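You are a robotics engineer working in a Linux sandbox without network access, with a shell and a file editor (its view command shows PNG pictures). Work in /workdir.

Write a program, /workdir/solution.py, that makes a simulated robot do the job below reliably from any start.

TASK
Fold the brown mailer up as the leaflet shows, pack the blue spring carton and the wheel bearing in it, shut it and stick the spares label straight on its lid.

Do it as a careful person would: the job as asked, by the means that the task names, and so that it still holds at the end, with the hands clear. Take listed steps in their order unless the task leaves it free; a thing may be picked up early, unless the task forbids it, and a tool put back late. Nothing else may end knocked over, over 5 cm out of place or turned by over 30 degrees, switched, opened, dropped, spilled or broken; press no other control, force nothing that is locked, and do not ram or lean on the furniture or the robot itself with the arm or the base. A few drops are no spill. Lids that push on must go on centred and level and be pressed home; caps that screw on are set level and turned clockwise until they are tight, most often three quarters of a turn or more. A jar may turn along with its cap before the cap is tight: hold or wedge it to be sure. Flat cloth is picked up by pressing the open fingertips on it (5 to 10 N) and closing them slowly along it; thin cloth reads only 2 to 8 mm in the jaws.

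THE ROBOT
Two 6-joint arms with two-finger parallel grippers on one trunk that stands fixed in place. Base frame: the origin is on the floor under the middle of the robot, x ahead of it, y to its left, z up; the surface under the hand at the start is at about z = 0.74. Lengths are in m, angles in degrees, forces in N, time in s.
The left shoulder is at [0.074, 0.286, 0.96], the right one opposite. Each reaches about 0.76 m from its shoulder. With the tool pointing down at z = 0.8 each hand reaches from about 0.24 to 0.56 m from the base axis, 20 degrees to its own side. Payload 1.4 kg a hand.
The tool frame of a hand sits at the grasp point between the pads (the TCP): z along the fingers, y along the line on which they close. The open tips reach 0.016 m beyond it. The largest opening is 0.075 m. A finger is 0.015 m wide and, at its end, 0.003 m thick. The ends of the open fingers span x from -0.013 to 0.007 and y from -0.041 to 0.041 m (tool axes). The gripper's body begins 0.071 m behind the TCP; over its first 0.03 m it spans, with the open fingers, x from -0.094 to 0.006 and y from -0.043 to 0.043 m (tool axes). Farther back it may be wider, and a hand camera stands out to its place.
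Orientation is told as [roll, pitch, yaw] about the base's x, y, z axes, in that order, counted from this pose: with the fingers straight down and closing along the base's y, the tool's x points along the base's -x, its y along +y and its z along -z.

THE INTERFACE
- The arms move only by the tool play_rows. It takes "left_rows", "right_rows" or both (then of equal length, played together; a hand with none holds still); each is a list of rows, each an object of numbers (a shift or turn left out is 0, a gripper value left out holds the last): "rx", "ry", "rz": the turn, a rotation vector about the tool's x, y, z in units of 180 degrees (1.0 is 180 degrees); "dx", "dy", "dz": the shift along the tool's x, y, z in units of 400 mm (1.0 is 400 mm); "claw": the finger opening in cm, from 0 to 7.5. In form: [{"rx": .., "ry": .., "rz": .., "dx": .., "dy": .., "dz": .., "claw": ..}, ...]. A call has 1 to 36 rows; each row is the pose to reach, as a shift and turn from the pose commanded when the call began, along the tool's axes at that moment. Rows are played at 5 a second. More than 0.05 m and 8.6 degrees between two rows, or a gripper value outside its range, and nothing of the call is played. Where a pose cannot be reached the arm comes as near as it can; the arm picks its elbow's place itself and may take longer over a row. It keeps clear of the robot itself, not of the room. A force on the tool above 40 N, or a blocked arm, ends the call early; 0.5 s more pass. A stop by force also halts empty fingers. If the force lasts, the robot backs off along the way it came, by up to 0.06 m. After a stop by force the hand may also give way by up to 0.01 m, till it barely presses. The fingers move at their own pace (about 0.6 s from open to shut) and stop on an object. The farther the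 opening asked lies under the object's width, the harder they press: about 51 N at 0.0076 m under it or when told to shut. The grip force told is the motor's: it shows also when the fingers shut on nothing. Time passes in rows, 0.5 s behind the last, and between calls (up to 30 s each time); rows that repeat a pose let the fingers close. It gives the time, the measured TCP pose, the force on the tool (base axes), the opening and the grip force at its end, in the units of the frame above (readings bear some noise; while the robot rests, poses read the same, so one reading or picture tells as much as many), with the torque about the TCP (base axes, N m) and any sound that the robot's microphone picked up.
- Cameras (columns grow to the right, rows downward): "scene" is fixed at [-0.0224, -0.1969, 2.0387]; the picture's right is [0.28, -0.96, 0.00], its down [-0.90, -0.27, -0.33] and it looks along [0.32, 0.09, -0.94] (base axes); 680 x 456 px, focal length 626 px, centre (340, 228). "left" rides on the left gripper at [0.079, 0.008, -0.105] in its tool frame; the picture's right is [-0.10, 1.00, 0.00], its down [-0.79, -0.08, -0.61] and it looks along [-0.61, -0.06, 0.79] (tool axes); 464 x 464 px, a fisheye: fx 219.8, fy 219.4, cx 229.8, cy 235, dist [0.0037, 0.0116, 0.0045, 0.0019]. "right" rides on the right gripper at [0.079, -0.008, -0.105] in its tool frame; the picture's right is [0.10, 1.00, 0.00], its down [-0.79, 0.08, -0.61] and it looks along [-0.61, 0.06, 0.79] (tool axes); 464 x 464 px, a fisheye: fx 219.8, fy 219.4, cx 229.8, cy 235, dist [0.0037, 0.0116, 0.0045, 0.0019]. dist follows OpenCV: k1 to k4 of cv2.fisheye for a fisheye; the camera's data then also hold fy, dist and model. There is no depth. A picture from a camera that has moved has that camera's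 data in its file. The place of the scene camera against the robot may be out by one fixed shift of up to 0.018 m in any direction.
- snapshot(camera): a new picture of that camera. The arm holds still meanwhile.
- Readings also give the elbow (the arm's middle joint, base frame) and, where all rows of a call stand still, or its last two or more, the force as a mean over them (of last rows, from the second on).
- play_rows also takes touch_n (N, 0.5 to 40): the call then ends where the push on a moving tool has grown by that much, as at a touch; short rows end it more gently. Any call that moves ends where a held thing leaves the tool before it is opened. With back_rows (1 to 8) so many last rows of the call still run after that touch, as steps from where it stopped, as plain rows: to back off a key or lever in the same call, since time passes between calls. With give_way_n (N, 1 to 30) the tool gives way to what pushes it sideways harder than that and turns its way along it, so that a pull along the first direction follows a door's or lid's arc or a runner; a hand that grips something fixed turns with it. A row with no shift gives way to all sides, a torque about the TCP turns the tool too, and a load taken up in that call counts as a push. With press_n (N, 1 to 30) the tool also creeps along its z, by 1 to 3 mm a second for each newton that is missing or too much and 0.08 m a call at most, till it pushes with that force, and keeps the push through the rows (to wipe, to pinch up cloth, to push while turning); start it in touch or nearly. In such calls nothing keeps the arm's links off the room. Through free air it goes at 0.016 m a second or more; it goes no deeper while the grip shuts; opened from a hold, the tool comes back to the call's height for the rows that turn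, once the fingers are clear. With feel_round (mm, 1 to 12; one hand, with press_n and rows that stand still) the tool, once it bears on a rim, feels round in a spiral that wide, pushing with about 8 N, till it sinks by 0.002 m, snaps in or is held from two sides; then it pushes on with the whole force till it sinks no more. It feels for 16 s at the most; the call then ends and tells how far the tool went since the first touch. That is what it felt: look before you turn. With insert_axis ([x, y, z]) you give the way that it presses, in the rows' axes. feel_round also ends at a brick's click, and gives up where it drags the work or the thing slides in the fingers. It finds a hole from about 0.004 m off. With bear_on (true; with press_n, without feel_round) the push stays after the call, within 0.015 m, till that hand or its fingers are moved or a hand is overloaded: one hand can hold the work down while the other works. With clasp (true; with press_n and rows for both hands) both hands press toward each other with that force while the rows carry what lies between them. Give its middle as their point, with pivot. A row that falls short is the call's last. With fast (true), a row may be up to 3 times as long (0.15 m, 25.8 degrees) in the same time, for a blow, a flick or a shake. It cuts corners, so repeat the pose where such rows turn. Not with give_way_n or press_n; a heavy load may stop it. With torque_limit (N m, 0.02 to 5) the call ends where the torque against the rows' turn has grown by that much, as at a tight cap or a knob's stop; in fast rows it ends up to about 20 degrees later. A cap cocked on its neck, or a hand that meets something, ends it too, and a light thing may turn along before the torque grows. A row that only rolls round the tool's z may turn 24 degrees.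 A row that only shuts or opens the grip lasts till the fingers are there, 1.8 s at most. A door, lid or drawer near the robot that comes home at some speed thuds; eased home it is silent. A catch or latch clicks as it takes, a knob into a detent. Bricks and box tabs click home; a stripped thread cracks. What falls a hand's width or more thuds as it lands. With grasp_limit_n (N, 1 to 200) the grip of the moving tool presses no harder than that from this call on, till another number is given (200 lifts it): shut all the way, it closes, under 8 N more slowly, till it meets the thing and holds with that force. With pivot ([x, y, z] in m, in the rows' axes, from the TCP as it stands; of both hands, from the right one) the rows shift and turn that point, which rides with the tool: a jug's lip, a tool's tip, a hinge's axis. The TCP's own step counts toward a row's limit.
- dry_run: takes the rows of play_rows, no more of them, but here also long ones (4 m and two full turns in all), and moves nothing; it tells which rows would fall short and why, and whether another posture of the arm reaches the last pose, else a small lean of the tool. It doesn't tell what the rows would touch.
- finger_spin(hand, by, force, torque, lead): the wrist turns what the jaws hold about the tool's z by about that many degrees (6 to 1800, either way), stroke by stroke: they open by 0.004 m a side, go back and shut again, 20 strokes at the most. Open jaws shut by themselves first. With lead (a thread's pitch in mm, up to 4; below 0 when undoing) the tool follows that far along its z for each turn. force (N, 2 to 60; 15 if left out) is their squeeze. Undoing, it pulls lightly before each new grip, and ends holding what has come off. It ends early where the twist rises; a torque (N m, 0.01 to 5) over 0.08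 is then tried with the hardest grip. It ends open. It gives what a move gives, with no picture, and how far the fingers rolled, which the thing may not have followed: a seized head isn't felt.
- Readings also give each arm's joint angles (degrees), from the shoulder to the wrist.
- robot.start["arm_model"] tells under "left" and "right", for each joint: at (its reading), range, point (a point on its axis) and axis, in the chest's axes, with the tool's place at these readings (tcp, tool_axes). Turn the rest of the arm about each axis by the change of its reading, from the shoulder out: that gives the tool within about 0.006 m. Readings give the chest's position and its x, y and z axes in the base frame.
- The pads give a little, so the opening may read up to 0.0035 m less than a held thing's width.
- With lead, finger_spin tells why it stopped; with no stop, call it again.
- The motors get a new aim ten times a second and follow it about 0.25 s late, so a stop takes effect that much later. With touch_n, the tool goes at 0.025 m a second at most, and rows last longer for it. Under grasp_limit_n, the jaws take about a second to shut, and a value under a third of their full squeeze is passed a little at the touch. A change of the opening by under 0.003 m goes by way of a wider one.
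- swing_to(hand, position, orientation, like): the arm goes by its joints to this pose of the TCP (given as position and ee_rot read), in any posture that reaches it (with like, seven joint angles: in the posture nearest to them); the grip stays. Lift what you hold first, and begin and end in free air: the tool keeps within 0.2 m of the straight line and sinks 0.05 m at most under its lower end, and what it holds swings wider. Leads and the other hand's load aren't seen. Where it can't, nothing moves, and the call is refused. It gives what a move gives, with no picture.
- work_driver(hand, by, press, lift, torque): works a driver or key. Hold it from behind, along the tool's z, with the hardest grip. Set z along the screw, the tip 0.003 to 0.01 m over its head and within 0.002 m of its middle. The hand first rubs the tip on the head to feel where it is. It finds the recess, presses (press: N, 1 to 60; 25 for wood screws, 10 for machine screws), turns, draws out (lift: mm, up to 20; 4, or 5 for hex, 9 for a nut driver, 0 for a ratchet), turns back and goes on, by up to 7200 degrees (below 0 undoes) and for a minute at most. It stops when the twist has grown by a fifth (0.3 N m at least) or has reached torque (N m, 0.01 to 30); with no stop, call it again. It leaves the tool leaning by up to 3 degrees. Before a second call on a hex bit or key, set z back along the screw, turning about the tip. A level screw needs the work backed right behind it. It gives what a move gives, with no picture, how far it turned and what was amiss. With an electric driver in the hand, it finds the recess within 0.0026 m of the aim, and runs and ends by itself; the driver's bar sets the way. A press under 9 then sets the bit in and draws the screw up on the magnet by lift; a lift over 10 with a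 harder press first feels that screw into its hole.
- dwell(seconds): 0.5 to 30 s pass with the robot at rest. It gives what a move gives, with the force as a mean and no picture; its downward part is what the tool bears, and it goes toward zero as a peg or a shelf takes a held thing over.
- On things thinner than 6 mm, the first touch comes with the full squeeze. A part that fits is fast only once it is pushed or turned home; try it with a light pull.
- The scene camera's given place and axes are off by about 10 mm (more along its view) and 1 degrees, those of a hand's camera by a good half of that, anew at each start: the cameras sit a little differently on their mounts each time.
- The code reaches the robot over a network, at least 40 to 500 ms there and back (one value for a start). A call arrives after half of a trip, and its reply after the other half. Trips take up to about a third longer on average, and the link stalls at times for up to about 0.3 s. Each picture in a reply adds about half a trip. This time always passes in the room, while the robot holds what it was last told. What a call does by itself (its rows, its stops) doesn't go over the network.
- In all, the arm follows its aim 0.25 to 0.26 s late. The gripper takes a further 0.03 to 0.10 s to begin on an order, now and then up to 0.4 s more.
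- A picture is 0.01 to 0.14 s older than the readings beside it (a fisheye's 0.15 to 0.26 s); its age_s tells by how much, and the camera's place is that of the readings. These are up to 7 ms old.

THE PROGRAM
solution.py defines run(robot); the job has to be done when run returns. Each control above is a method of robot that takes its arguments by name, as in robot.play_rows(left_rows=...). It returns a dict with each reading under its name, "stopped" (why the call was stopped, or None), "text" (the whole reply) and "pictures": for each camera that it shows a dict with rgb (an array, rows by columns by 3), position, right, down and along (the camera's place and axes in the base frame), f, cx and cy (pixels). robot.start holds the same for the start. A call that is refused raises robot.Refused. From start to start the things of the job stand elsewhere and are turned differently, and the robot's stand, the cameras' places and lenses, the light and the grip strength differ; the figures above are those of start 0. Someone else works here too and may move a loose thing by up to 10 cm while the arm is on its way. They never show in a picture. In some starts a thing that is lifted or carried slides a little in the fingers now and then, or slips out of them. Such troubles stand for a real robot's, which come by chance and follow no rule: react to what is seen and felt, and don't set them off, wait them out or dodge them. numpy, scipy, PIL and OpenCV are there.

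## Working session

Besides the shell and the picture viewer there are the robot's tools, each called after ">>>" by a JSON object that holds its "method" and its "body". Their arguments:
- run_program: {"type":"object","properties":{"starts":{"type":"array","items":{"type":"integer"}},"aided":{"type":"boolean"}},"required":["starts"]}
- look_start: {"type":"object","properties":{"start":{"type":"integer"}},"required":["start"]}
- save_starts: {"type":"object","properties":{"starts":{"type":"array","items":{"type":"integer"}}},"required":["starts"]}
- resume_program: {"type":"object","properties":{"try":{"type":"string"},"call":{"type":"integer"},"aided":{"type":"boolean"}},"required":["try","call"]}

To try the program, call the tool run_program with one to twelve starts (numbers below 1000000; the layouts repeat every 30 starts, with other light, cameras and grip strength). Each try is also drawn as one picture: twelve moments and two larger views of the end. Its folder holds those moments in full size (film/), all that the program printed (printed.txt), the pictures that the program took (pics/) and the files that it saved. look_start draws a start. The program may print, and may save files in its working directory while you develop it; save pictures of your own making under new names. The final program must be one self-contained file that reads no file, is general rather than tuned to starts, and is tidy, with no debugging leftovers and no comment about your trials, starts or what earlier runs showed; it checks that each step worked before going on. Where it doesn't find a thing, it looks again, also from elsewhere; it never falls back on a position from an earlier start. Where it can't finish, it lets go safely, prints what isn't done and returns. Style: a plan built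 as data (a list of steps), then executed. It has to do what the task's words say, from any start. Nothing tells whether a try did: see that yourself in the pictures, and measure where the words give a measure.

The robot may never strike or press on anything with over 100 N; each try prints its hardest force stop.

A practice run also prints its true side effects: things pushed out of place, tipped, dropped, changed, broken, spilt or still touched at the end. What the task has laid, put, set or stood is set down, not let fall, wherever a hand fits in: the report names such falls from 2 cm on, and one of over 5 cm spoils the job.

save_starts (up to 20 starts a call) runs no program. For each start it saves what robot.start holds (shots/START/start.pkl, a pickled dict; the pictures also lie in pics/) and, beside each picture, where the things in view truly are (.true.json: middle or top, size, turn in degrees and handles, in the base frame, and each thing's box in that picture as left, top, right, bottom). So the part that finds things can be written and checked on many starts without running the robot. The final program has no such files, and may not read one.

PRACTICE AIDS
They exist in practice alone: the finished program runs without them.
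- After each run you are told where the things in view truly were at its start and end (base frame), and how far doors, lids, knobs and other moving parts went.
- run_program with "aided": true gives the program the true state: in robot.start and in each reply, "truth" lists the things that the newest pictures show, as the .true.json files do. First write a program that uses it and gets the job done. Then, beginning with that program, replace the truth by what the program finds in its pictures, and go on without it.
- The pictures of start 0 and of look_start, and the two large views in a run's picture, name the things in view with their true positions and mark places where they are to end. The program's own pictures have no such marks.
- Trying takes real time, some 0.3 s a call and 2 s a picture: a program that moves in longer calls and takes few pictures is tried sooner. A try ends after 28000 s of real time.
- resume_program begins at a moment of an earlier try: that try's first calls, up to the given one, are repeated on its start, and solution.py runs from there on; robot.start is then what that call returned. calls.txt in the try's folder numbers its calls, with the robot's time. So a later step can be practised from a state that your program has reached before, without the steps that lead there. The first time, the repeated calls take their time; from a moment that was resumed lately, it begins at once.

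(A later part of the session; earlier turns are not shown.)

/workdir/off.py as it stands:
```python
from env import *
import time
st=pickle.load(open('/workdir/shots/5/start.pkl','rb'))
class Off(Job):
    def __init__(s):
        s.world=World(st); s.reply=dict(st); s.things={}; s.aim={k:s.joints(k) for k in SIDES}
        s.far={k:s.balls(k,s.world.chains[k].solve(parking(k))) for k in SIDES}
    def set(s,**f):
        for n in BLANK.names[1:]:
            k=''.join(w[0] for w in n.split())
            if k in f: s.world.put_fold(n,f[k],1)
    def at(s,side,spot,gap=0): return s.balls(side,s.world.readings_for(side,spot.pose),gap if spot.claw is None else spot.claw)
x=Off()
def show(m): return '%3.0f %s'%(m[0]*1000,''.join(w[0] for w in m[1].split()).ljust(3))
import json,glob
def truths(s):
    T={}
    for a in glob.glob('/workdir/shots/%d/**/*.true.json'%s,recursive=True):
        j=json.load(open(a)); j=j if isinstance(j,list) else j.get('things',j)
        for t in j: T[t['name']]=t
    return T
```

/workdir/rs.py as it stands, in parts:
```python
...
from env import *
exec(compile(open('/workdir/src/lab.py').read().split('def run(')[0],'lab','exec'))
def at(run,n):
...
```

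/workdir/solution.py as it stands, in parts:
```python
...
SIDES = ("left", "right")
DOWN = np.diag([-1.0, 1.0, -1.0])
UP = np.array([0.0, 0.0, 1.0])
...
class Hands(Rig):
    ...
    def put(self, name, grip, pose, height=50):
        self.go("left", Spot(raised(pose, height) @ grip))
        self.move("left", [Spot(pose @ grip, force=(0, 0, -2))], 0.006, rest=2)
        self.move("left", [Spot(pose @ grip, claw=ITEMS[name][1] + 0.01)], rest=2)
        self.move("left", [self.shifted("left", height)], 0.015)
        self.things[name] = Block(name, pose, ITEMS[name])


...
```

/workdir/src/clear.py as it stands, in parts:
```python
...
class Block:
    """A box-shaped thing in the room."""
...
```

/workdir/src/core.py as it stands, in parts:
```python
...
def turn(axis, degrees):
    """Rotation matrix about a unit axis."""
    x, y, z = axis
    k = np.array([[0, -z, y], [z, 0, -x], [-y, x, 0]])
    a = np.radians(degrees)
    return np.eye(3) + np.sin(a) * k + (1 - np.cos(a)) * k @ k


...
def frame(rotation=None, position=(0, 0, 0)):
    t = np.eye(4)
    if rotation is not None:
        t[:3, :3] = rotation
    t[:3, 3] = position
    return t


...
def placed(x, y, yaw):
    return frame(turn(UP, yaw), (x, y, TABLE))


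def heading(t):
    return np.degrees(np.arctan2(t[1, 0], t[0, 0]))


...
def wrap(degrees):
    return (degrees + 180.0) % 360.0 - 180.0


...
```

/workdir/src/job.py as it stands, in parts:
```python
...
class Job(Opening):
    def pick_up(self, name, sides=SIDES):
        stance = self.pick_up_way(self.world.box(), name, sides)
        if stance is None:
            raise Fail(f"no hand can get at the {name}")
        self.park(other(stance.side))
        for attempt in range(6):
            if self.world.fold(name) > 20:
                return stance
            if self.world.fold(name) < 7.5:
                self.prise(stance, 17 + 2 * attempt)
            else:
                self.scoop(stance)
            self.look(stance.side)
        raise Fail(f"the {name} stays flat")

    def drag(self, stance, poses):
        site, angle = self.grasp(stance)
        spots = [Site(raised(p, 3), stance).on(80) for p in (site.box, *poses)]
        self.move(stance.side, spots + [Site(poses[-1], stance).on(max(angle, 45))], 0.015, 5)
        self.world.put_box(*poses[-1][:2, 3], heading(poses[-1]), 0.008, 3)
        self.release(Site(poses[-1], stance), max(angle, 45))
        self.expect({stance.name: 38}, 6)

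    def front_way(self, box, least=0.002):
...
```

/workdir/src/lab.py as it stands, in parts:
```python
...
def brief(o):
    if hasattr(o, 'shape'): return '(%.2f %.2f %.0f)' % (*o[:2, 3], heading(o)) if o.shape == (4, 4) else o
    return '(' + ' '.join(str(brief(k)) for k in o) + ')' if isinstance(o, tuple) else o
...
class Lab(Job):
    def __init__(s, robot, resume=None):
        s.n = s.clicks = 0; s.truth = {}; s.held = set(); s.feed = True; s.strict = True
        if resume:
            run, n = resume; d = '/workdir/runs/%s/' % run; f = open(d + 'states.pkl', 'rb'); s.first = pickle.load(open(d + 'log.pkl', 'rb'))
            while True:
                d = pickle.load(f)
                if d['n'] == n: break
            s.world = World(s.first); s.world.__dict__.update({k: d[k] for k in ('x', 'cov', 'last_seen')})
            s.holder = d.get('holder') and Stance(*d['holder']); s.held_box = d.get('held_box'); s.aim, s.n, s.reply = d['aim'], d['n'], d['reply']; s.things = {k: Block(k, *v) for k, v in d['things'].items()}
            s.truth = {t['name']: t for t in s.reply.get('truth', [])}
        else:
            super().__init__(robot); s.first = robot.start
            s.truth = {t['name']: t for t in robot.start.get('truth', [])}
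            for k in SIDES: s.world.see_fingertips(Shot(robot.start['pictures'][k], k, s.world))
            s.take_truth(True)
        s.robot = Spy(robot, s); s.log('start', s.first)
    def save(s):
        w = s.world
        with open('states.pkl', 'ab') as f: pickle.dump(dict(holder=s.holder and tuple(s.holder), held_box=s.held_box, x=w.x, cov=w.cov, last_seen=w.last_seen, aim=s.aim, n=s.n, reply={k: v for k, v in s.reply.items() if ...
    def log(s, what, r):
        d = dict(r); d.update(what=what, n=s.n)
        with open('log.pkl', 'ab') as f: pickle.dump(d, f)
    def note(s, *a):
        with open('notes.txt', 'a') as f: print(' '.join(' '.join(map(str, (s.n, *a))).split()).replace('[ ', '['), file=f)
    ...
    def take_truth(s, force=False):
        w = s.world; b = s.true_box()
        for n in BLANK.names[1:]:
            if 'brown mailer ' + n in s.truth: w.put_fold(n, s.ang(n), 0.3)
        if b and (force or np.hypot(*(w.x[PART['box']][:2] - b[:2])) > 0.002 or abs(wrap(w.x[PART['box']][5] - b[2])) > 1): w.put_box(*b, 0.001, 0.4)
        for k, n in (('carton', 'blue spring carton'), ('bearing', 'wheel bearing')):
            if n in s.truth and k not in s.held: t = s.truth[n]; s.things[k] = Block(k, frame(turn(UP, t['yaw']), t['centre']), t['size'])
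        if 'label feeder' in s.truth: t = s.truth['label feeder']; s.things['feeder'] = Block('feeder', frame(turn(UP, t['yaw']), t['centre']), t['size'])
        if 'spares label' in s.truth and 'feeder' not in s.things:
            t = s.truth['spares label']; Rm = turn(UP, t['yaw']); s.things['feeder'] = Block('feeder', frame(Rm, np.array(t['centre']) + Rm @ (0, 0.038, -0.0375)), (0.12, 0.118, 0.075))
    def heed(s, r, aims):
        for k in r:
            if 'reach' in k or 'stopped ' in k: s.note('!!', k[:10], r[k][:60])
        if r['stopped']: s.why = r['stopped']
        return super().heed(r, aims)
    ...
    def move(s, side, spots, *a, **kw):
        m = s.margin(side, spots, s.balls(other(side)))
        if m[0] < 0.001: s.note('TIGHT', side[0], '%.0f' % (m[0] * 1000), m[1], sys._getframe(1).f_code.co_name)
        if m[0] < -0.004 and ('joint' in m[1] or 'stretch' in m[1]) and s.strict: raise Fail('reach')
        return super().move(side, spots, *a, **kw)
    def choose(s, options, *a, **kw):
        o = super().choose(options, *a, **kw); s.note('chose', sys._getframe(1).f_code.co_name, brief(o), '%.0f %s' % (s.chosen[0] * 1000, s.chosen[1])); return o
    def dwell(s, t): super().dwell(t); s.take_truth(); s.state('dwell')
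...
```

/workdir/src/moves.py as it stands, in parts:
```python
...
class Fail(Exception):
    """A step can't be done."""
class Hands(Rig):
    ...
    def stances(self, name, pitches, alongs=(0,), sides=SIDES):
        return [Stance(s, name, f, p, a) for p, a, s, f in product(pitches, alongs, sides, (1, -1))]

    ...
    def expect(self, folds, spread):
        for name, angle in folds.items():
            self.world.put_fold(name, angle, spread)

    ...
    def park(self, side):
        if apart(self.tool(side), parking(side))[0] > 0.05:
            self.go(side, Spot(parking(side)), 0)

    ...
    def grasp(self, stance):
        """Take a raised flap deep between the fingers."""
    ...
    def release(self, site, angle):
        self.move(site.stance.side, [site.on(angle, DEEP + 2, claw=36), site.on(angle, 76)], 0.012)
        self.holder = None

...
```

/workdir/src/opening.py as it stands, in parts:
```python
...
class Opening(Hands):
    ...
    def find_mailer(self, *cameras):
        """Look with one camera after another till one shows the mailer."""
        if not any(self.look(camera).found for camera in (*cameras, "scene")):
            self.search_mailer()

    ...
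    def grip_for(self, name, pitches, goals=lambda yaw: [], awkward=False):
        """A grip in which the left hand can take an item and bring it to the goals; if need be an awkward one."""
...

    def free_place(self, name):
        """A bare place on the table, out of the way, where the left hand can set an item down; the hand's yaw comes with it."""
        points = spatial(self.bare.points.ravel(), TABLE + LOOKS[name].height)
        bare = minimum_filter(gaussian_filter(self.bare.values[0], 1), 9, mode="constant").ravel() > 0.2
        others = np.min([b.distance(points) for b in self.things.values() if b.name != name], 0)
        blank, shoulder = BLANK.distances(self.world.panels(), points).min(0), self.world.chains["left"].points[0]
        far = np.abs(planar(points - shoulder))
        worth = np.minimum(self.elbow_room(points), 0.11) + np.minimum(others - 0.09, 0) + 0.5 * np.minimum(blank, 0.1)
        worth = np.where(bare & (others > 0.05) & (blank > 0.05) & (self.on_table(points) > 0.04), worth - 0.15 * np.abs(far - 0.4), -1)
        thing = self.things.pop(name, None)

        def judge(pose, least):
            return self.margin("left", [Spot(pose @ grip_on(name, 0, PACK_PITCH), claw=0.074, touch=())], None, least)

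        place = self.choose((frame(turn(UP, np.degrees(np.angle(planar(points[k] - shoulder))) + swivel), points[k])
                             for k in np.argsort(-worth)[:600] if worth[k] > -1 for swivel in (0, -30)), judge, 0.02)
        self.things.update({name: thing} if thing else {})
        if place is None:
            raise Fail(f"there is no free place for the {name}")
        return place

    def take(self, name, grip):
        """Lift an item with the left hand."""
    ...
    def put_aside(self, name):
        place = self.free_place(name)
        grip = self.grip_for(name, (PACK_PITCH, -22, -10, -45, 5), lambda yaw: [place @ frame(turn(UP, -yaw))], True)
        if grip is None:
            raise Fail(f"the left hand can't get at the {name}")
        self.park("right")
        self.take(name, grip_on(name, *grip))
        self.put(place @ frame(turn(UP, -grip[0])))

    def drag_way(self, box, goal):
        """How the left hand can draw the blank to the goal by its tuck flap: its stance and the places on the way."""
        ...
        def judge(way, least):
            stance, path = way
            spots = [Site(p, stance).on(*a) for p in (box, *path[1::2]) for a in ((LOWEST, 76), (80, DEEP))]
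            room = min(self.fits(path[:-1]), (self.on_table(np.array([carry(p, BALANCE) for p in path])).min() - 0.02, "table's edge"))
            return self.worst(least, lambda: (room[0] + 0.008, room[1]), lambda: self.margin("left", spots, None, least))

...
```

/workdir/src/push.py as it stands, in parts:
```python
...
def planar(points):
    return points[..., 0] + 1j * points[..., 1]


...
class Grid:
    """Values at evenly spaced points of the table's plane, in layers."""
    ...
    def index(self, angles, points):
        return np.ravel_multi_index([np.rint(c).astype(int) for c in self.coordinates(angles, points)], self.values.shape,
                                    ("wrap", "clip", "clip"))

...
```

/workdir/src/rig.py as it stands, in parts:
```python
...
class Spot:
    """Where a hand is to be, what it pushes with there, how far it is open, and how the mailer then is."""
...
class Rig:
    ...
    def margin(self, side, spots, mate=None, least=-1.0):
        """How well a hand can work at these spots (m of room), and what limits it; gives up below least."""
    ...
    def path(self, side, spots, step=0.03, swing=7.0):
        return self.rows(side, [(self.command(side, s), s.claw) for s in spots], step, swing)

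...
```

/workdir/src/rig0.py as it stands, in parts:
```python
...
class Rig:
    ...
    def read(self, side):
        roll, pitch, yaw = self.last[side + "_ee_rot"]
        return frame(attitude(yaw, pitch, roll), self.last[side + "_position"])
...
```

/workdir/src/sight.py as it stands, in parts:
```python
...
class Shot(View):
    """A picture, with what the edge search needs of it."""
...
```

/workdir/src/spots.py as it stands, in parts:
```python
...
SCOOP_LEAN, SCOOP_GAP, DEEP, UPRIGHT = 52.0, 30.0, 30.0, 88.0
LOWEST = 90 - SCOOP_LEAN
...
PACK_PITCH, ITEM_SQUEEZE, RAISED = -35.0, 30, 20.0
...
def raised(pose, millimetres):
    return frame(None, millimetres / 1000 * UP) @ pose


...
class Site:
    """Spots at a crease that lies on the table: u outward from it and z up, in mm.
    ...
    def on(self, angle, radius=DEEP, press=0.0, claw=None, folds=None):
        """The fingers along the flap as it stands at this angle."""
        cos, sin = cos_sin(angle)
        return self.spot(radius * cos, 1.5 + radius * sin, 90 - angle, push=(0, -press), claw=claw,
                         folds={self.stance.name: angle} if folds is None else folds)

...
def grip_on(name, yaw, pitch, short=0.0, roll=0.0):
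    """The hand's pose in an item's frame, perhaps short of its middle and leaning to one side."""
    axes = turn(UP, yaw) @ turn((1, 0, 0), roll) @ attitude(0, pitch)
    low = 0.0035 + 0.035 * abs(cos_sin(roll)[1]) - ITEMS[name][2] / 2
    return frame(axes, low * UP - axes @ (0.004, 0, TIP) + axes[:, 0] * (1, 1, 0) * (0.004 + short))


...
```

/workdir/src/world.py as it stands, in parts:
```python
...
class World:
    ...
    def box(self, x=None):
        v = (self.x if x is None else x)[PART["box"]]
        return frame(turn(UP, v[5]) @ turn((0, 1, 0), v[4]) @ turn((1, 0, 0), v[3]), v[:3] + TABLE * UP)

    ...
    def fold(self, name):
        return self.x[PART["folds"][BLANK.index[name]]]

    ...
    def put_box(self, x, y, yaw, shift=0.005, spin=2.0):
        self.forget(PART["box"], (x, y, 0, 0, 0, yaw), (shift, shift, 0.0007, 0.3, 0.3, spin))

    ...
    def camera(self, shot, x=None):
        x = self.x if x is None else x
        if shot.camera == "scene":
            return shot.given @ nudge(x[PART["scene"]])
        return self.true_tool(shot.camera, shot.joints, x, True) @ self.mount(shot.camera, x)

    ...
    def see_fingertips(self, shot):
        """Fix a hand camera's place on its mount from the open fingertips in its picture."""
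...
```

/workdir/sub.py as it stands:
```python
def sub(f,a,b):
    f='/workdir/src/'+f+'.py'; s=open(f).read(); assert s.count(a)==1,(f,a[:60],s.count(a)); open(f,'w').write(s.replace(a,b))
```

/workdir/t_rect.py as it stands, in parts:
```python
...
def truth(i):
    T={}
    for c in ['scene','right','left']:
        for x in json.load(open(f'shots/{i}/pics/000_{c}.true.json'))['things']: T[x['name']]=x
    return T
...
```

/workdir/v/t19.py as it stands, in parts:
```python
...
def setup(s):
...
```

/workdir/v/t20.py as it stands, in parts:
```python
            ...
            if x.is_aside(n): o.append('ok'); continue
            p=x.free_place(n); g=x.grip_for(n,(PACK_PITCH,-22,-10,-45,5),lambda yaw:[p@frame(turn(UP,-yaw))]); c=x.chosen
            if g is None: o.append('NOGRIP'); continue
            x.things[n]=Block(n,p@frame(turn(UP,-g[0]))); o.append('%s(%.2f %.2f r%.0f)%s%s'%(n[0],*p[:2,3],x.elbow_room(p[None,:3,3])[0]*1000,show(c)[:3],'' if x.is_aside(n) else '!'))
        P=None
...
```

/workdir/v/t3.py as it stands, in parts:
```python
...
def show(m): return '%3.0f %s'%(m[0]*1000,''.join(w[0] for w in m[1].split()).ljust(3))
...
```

```bash
cd /workdir && python - <<'E'
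from sub import sub
sub('opening','self.stances("tuck flap", (-25, -15, -35, -42), sides=("left",))','self.stances("tuck flap", (-25, -15, -35, -42), (0, 35, -35), ("left",))')
E
cat > v/t21.py <<'E'
import sys; sys.path.insert(0,'/workdir'); sys.path.insert(0,'/workdir/v')
from t19 import *
for s in (11,28):
    x=setup(s); T=x.truth; o=[]
    k='carton'; n='blue spring carton'; P0=frame(turn(UP,T[n]['yaw']),T[n]['centre']); b=np.degrees(np.angle(planar(P0[:3,3]-x.world.chains['left'].points[0])))
    ms=[(x.margin('left',[Spot(P@grip_on(k,y+sk,p,sh,r),claw=.074,touch=()) for P in (P0,raised(P0,50))]),p,round(wrap(heading(P0)+y-b)),sk,sh,r) for y in (0,180) for sk in (0,20,-20) for sh in (0,.022) for r in (0,11,-11,18,-18) for p in (-55,-45,-35,-22,-10)]
    for m in sorted(ms)[::-1][:7]: print(s,show(m[0]),m[1:])
    print(x.things['leaflet'].pose[:2,3])
x=setup(5); b=x.world.box()
for st in x.stances('tuck flap',(-25,-15,-35,-42,-5),(0,35,-35),('left',)):
    if st.flip==1: print(st[3:5],[show(x.margin('left',[Site(p,st).on(*a)])) for p in (b,placed(.4,.15,-20)) for a in ((38,76),(80,30))])
E
python v/t21.py
```

```text
11  58 s   (-10, 103, -20, 0.022, -18)
11  58 s   (-10, 103, -20, 0, -18)
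11  58 s   (-10, -77, 20, 0.022, 18)
11  58 s   (-10, -77, 0, 0.022, 18)
11  58 s   (-10, -77, 0, 0, 18)
11  58 s   (-22, 103, -20, 0.022, -18)
11  58 s   (-22, 103, -20, 0, -18)
[0.766  0.0154]
28  35 t   (-45, 37, -20, 0.022, -18)
28  35 t   (-45, 37, -20, 0, -18)
28  35 t   (-45, 37, 0, 0.022, -18)
28  35 t   (-45, 37, 0, 0, -18)
28  32 t   (-45, 37, -20, 0.022, -11)
28  32 t   (-45, 37, -20, 0, -11)
28  32 t   (-45, 37, 0, 0.022, -11)
[0.7492 0.2438]
(-25, 0) [' 24 t  ', ' 34 j3 ', '-32 j4 ', ' 57 tf ']
(-25, 35) [' 48 j5 ', ' 44 tf ', '-26 j4 ', ' 44 tf ']
(-25, -35) ['-11 t  ', '  5 t  ', '-38 j4 ', ' 57 tf ']
(-15, 0) [' 37 t  ', ' 55 j3 ', '-45 j4 ', ' 58 s  ']
(-15, 35) [' 49 j5 ', ' 56 tf ', '-41 j4 ', ' 56 tf ']
(-15, -35) ['  2 t  ', ' 21 t  ', '-49 j4 ', ' 58 s  ']
(-35, 0) [' 14 j3 ', ' 14 j3 ', '  3 fs ', ' 50 tf ']
(-35, 35) [' 28 j3 ', ' 29 tf ', ' -7 fs ', ' 29 tf ']
(-35, -35) ['-20 t  ', ' -6 t  ', ' 13 j4 ', ' 53 tf ']
(-42, 0) [' -1 j3 ', '  1 j3 ', ' 31 j5 ', ' 44 tf ']
(-42, 35) [' 13 j3 ', ' 16 j3 ', ' 18 fs ', ' 23 tf ']
(-42, -35) ['-24 t  ', '-13 j3 ', ' 33 j5 ', ' 52 tf ']
(-5, 0) [' 54 t  ', ' 58 s  ', '-55 j4 ', ' 55 fs ']
(-5, 35) [' 53 j5 ', ' 58 s  ', '-52 j4 ', ' 26 fs ']
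(-5, -35) [' 19 t  ', ' 44 t  ', '-58 j4 ', ' 58 s  ']
```

```bash
cd /workdir && python - <<'E'
from sub import sub
sub('opening','''    def free_place(self, name):
        """A bare place on the table, out of the way, where the left hand can set an item down; the hand's yaw comes with it."""''','''    def free_place(self, name, grip):
        """A bare place on the table, out of the way, where the left hand can set an item down and take it again for packing."""''')
sub('opening','''            return self.margin("left", [Spot(pose @ grip_on(name, 0, PACK_PITCH), claw=0.074, touch=())], None, least)

        place = self.choose((frame(turn(UP, np.degrees(np.angle(planar(points[k] - shoulder))) + swivel), points[k])
''','''            return self.margin("left", [Spot(pose @ g, claw=0.074, touch=()) for g in (grip, grip_on(name, yaw, PACK_PITCH))], None, least)

        yaw = heading(grip @ frame(DOWN))
        place = self.choose((frame(turn(UP, np.degrees(np.angle(planar(points[k] - shoulder))) + swivel - yaw), points[k])
''')
sub('opening','''        place = self.free_place(name)
        grip = self.grip_for(name, (PACK_PITCH, -22, -10, -45, 5), lambda yaw: [place @ frame(turn(UP, -yaw))], True)
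''','''        grip = self.grip_for(name, (-22, PACK_PITCH, -10, -45, 5), awkward=True)
''')
sub('opening','''        self.park("right")
        self.take(name, grip_on(name, *grip))
        self.put(place @ frame(turn(UP, -grip[0])))
''','''        place = self.free_place(name, grip_on(name, *grip))
        self.park("right")
        self.take(name, grip_on(name, *grip))
        self.put(place)
''')
sub('opening','''            spots = [Site(p, stance).on(*a) for p in (box, *path[1::2]) for a in ((LOWEST, 76), (80, DEEP))]
''','''            spots = [Site(box, stance).on(LOWEST, 76), *(Site(p, stance).on(50) for p in (box, *path[1::2])),
                     Site(goal, stance).on(80), Site(goal, stance).on(45, 76)]
''')
sub('job','''    def drag(self, stance, poses):
        site, angle = self.grasp(stance)
        spots = [Site(raised(p, 3), stance).on(80) for p in (site.box, *poses)]
        self.move(stance.side, spots + [Site(poses[-1], stance).on(max(angle, 45))], 0.015, 5)
        self.world.put_box(*poses[-1][:2, 3], heading(poses[-1]), 0.008, 3)
        self.release(Site(poses[-1], stance), max(angle, 45))
        self.expect({stance.name: 38}, 6)
''','''    def drag(self):
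        """Draw the blank to its station by the tuck flap."""
        way = self.drag_way(self.world.box(), self.station)
        if way is None:
            raise Fail("the tuck flap is out of reach")
        stance, path = way
        self.park("right")
        site, _ = self.grasp(stance)
        there = Site(self.station, stance)
        self.move("left", [Site(raised(p, 3), stance).on(50) for p in (site.box, *path)] + [there.on(80), there.on(45)], 0.015, 5)
        self.world.put_box(*self.station[:2, 3], heading(self.station), 0.008, 3)
        self.release(there, 45)
        self.expect({stance.name: 38}, 4)
        self.find_mailer("left")
''')
sub('job','''            if self.world.fold(name) > 20:''','''            if self.world.fold(name) > RAISED:''')
s=open('src/lab.py').read()
s=s.replace("Block(k, frame(turn(UP, t['yaw']), t['centre']), t['size'])","Block(k, frame(turn(UP, t['yaw']), t['centre']))")
a=s.index("        if 'label feeder' in s.truth"); b=s.index("    def heed(")
s=s[:a]+s[b:]
s=s.replace("s.things = {k: Block(k, *v) for k, v in d['things'].items()}","s.things = {k: Block(k, v[0]) for k, v in d['things'].items()}; s.__dict__.update(d.get('more', {'whites': {}, 'load': None}))")
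s=s.replace("pickle.dump(dict(holder=","pickle.dump(dict(more={k: v for k, v in s.__dict__.items() if k in ('whites', 'load', 'table', 'station', 'packed', 'done', 'label')}, bare=getattr(getattr(s, 'bare', None), 'values', None) if s.n % 50 == 20 else None, holder=")
s=s.replace("                if d['n'] == n: break\n","                if d.get('bare') is not None: s.bare = Grid(0.1 + 0.2j, 0.8 + 0.85j, 0.01, 1); s.bare.values = d['bare']\n                if d['n'] == n: break\n")
s=s.replace("if s.n % 50 == 20 else None","if s.n % 10 == 0 or s.n < 20 or 'saved' not in s.__dict__ else None").replace("        w = s.world\n        with open('states.pkl'","        w = s.world\n        with open('states.pkl'")
s=s.replace("    def log(s, what, r):","        s.saved = 1\n    def log(s, what, r):")
s=s.replace("s.feed = True; s.strict = True","s.feed = False; s.strict = 0")
s=s.replace("""            for k in SIDES: s.world.see_fingertips(Shot(robot.start['pictures'][k], k, s.world))
            s.take_truth(True)
""","")
s=s.replace("s.note('chose', sys._getframe(1).f_code.co_name, brief(o), '%.0f %s' % (s.chosen[0] * 1000, s.chosen[1])); return o","""f = sys._getframe(1); names = []
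        while f: names.append(f.f_code.co_name); f = f.f_back
        if 'choose' not in names and 'goals' not in names and (o is not None or names[0] != 'next_push'): s.note('chose', names[0], '' if names[0] in ('next_push', 'drag_way') else brief(o), '%.0f %s' % (s.chosen[0] * 1000, s.chosen[1]))
        return o
    def see(s, name, shot, *a):
        ok = super().see(name, shot, *a); t = s.truth.get({'carton': 'blue spring carton', 'bearing': 'wheel bearing', 'feeder': 'spares label'}.get(name))
        if ok and t: P = s.things[name].pose; s.note('see', name, shot.camera[0], ((P[:2, 3] - t['centre'][:2]) * 1000).round(), '' if name == 'bearing' else '%.0f' % ((heading(P) - t['yaw'] + 90) % 180 - 90))
        else: s.note('see', name, shot.camera[0], brief(s.things[name].pose) if ok else 'NO')
        return ok""")
open('src/lab.py','w').write(s)
s=open('v/t20.py').read()
s=s.replace("p=x.free_place(n); g=x.grip_for(n,(PACK_PITCH,-22,-10,-45,5),lambda yaw:[p@frame(turn(UP,-yaw))]); c=x.chosen","g=x.grip_for(n,(-22,PACK_PITCH,-10,-45,5),awkward=True); c=x.chosen; p=g and x.free_place(n,grip_on(n,*g))").replace("Block(n,p@frame(turn(UP,-g[0])))","Block(n,p)")
open('v/t20.py','w').write(s)
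E
(python v/t20.py 11 28 5 > v/o1.txt 2>&1 &  python v/t20.py 21 22 4 > v/o2.txt 2>&1; wait); cat v/o1.txt v/o2.txt | sed 's/ e0.*A(/ A(/'
```

```text
11 (0.52 0.01 33) A(0.40 0.15 -20) 13 t   c(0.38 0.53 r110) 39 b(0.57 0.53 r115) 58 l14 drag 30 fs  (0.45 0.07 9) 10s
28 (0.47 0.16 -90) A(0.40 0.15 -20) 13 t   c(0.38 0.54 r119) 22 b(0.52 0.56 r119) 57 l20 l20 drag 30 fs  (0.35 0.02 -20) 10s
5 (0.39 0.01 9) A(0.40 0.15 -20) 13 t   c(0.38 0.53 r110) 58 b(0.57 0.53 r115) 58 drag 12 fs  (0.39 0.01 9) 1s
21 (0.48 0.01 85) A(0.40 0.15 -20) 13 t   c(0.38 0.53 r110) 48 b(0.57 0.53 r115) 58 r20 r20 drag 15 j3  (0.42 -0.08 7) 12s
22 (0.39 0.18 154) A(0.40 0.15 -20) 13 t   c(0.38 0.53 r110) 54 b(0.57 0.53 r115) 58 l8 l16 l20 l20 l16 drag 30 fs  (0.37 0.07 0) 10s
4 (0.45 -0.01 70) A(0.40 0.15 -20) 13 t   c(0.38 0.53 r110) 30 b(0.57 0.53 r115) 58 l20 l18 drag 27 j3  (0.41 0.06 8) 10s
```

```bash
cd /workdir && ls && wc -l src/*.py && cat mk.sh
```

```text
__pycache__
env.py
fake.py
fr.py
geo.py
lg.py
mk.sh
mont.py
off.py
ov.py
pics
rs.py
runs
shots
solution.py
src
start0
sub.py
t_a.py
t_b.py
t_c.py
t_c0.py
t_cal.py
t_cal2.py
t_d.py
t_ekf.py
t_hand.py
t_kp.py
t_lay.py
t_rect.py
t_tip.py
t_ws.py
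v
    61 src/clear.py
   231 src/core.py
    64 src/exp.py
    92 src/find.py
    54 src/flat0.py
   355 src/job.py
   140 src/lab.py
   112 src/mailer.py
   256 src/moves.py
   203 src/moves0.py
   253 src/opening.py
   177 src/push.py
     1 src/res.py
   224 src/rig.py
    50 src/rig0.py
   152 src/sight.py
   253 src/spots.py
    46 src/tips.py
   156 src/world.py
    51 src/x0.py
    28 src/x1.py
    15 src/x10.py
    40 src/x11.py
    63 src/x12.py
    70 src/x13.py
    64 src/x14.py
    51 src/x15.py
    21 src/x16.py
    33 src/x17.py
    28 src/x2.py
    54 src/x3.py
    74 src/x4.py
    41 src/x5.py
    63 src/x6.py
    23 src/x7.py
    24 src/x8.py
    30 src/x9.py
    39 src/y1.py
     3 src/y2.py
     6 src/y3.py
     6 src/y4.py
    11 src/z1.py
  3718 total
MODS="core tips mailer world sight find clear rig spots push moves opening job lab"
cd /workdir; for m in $MODS "$@"; do cat src/$m.py; done > solution.py; python -m py_compile solution.py
```

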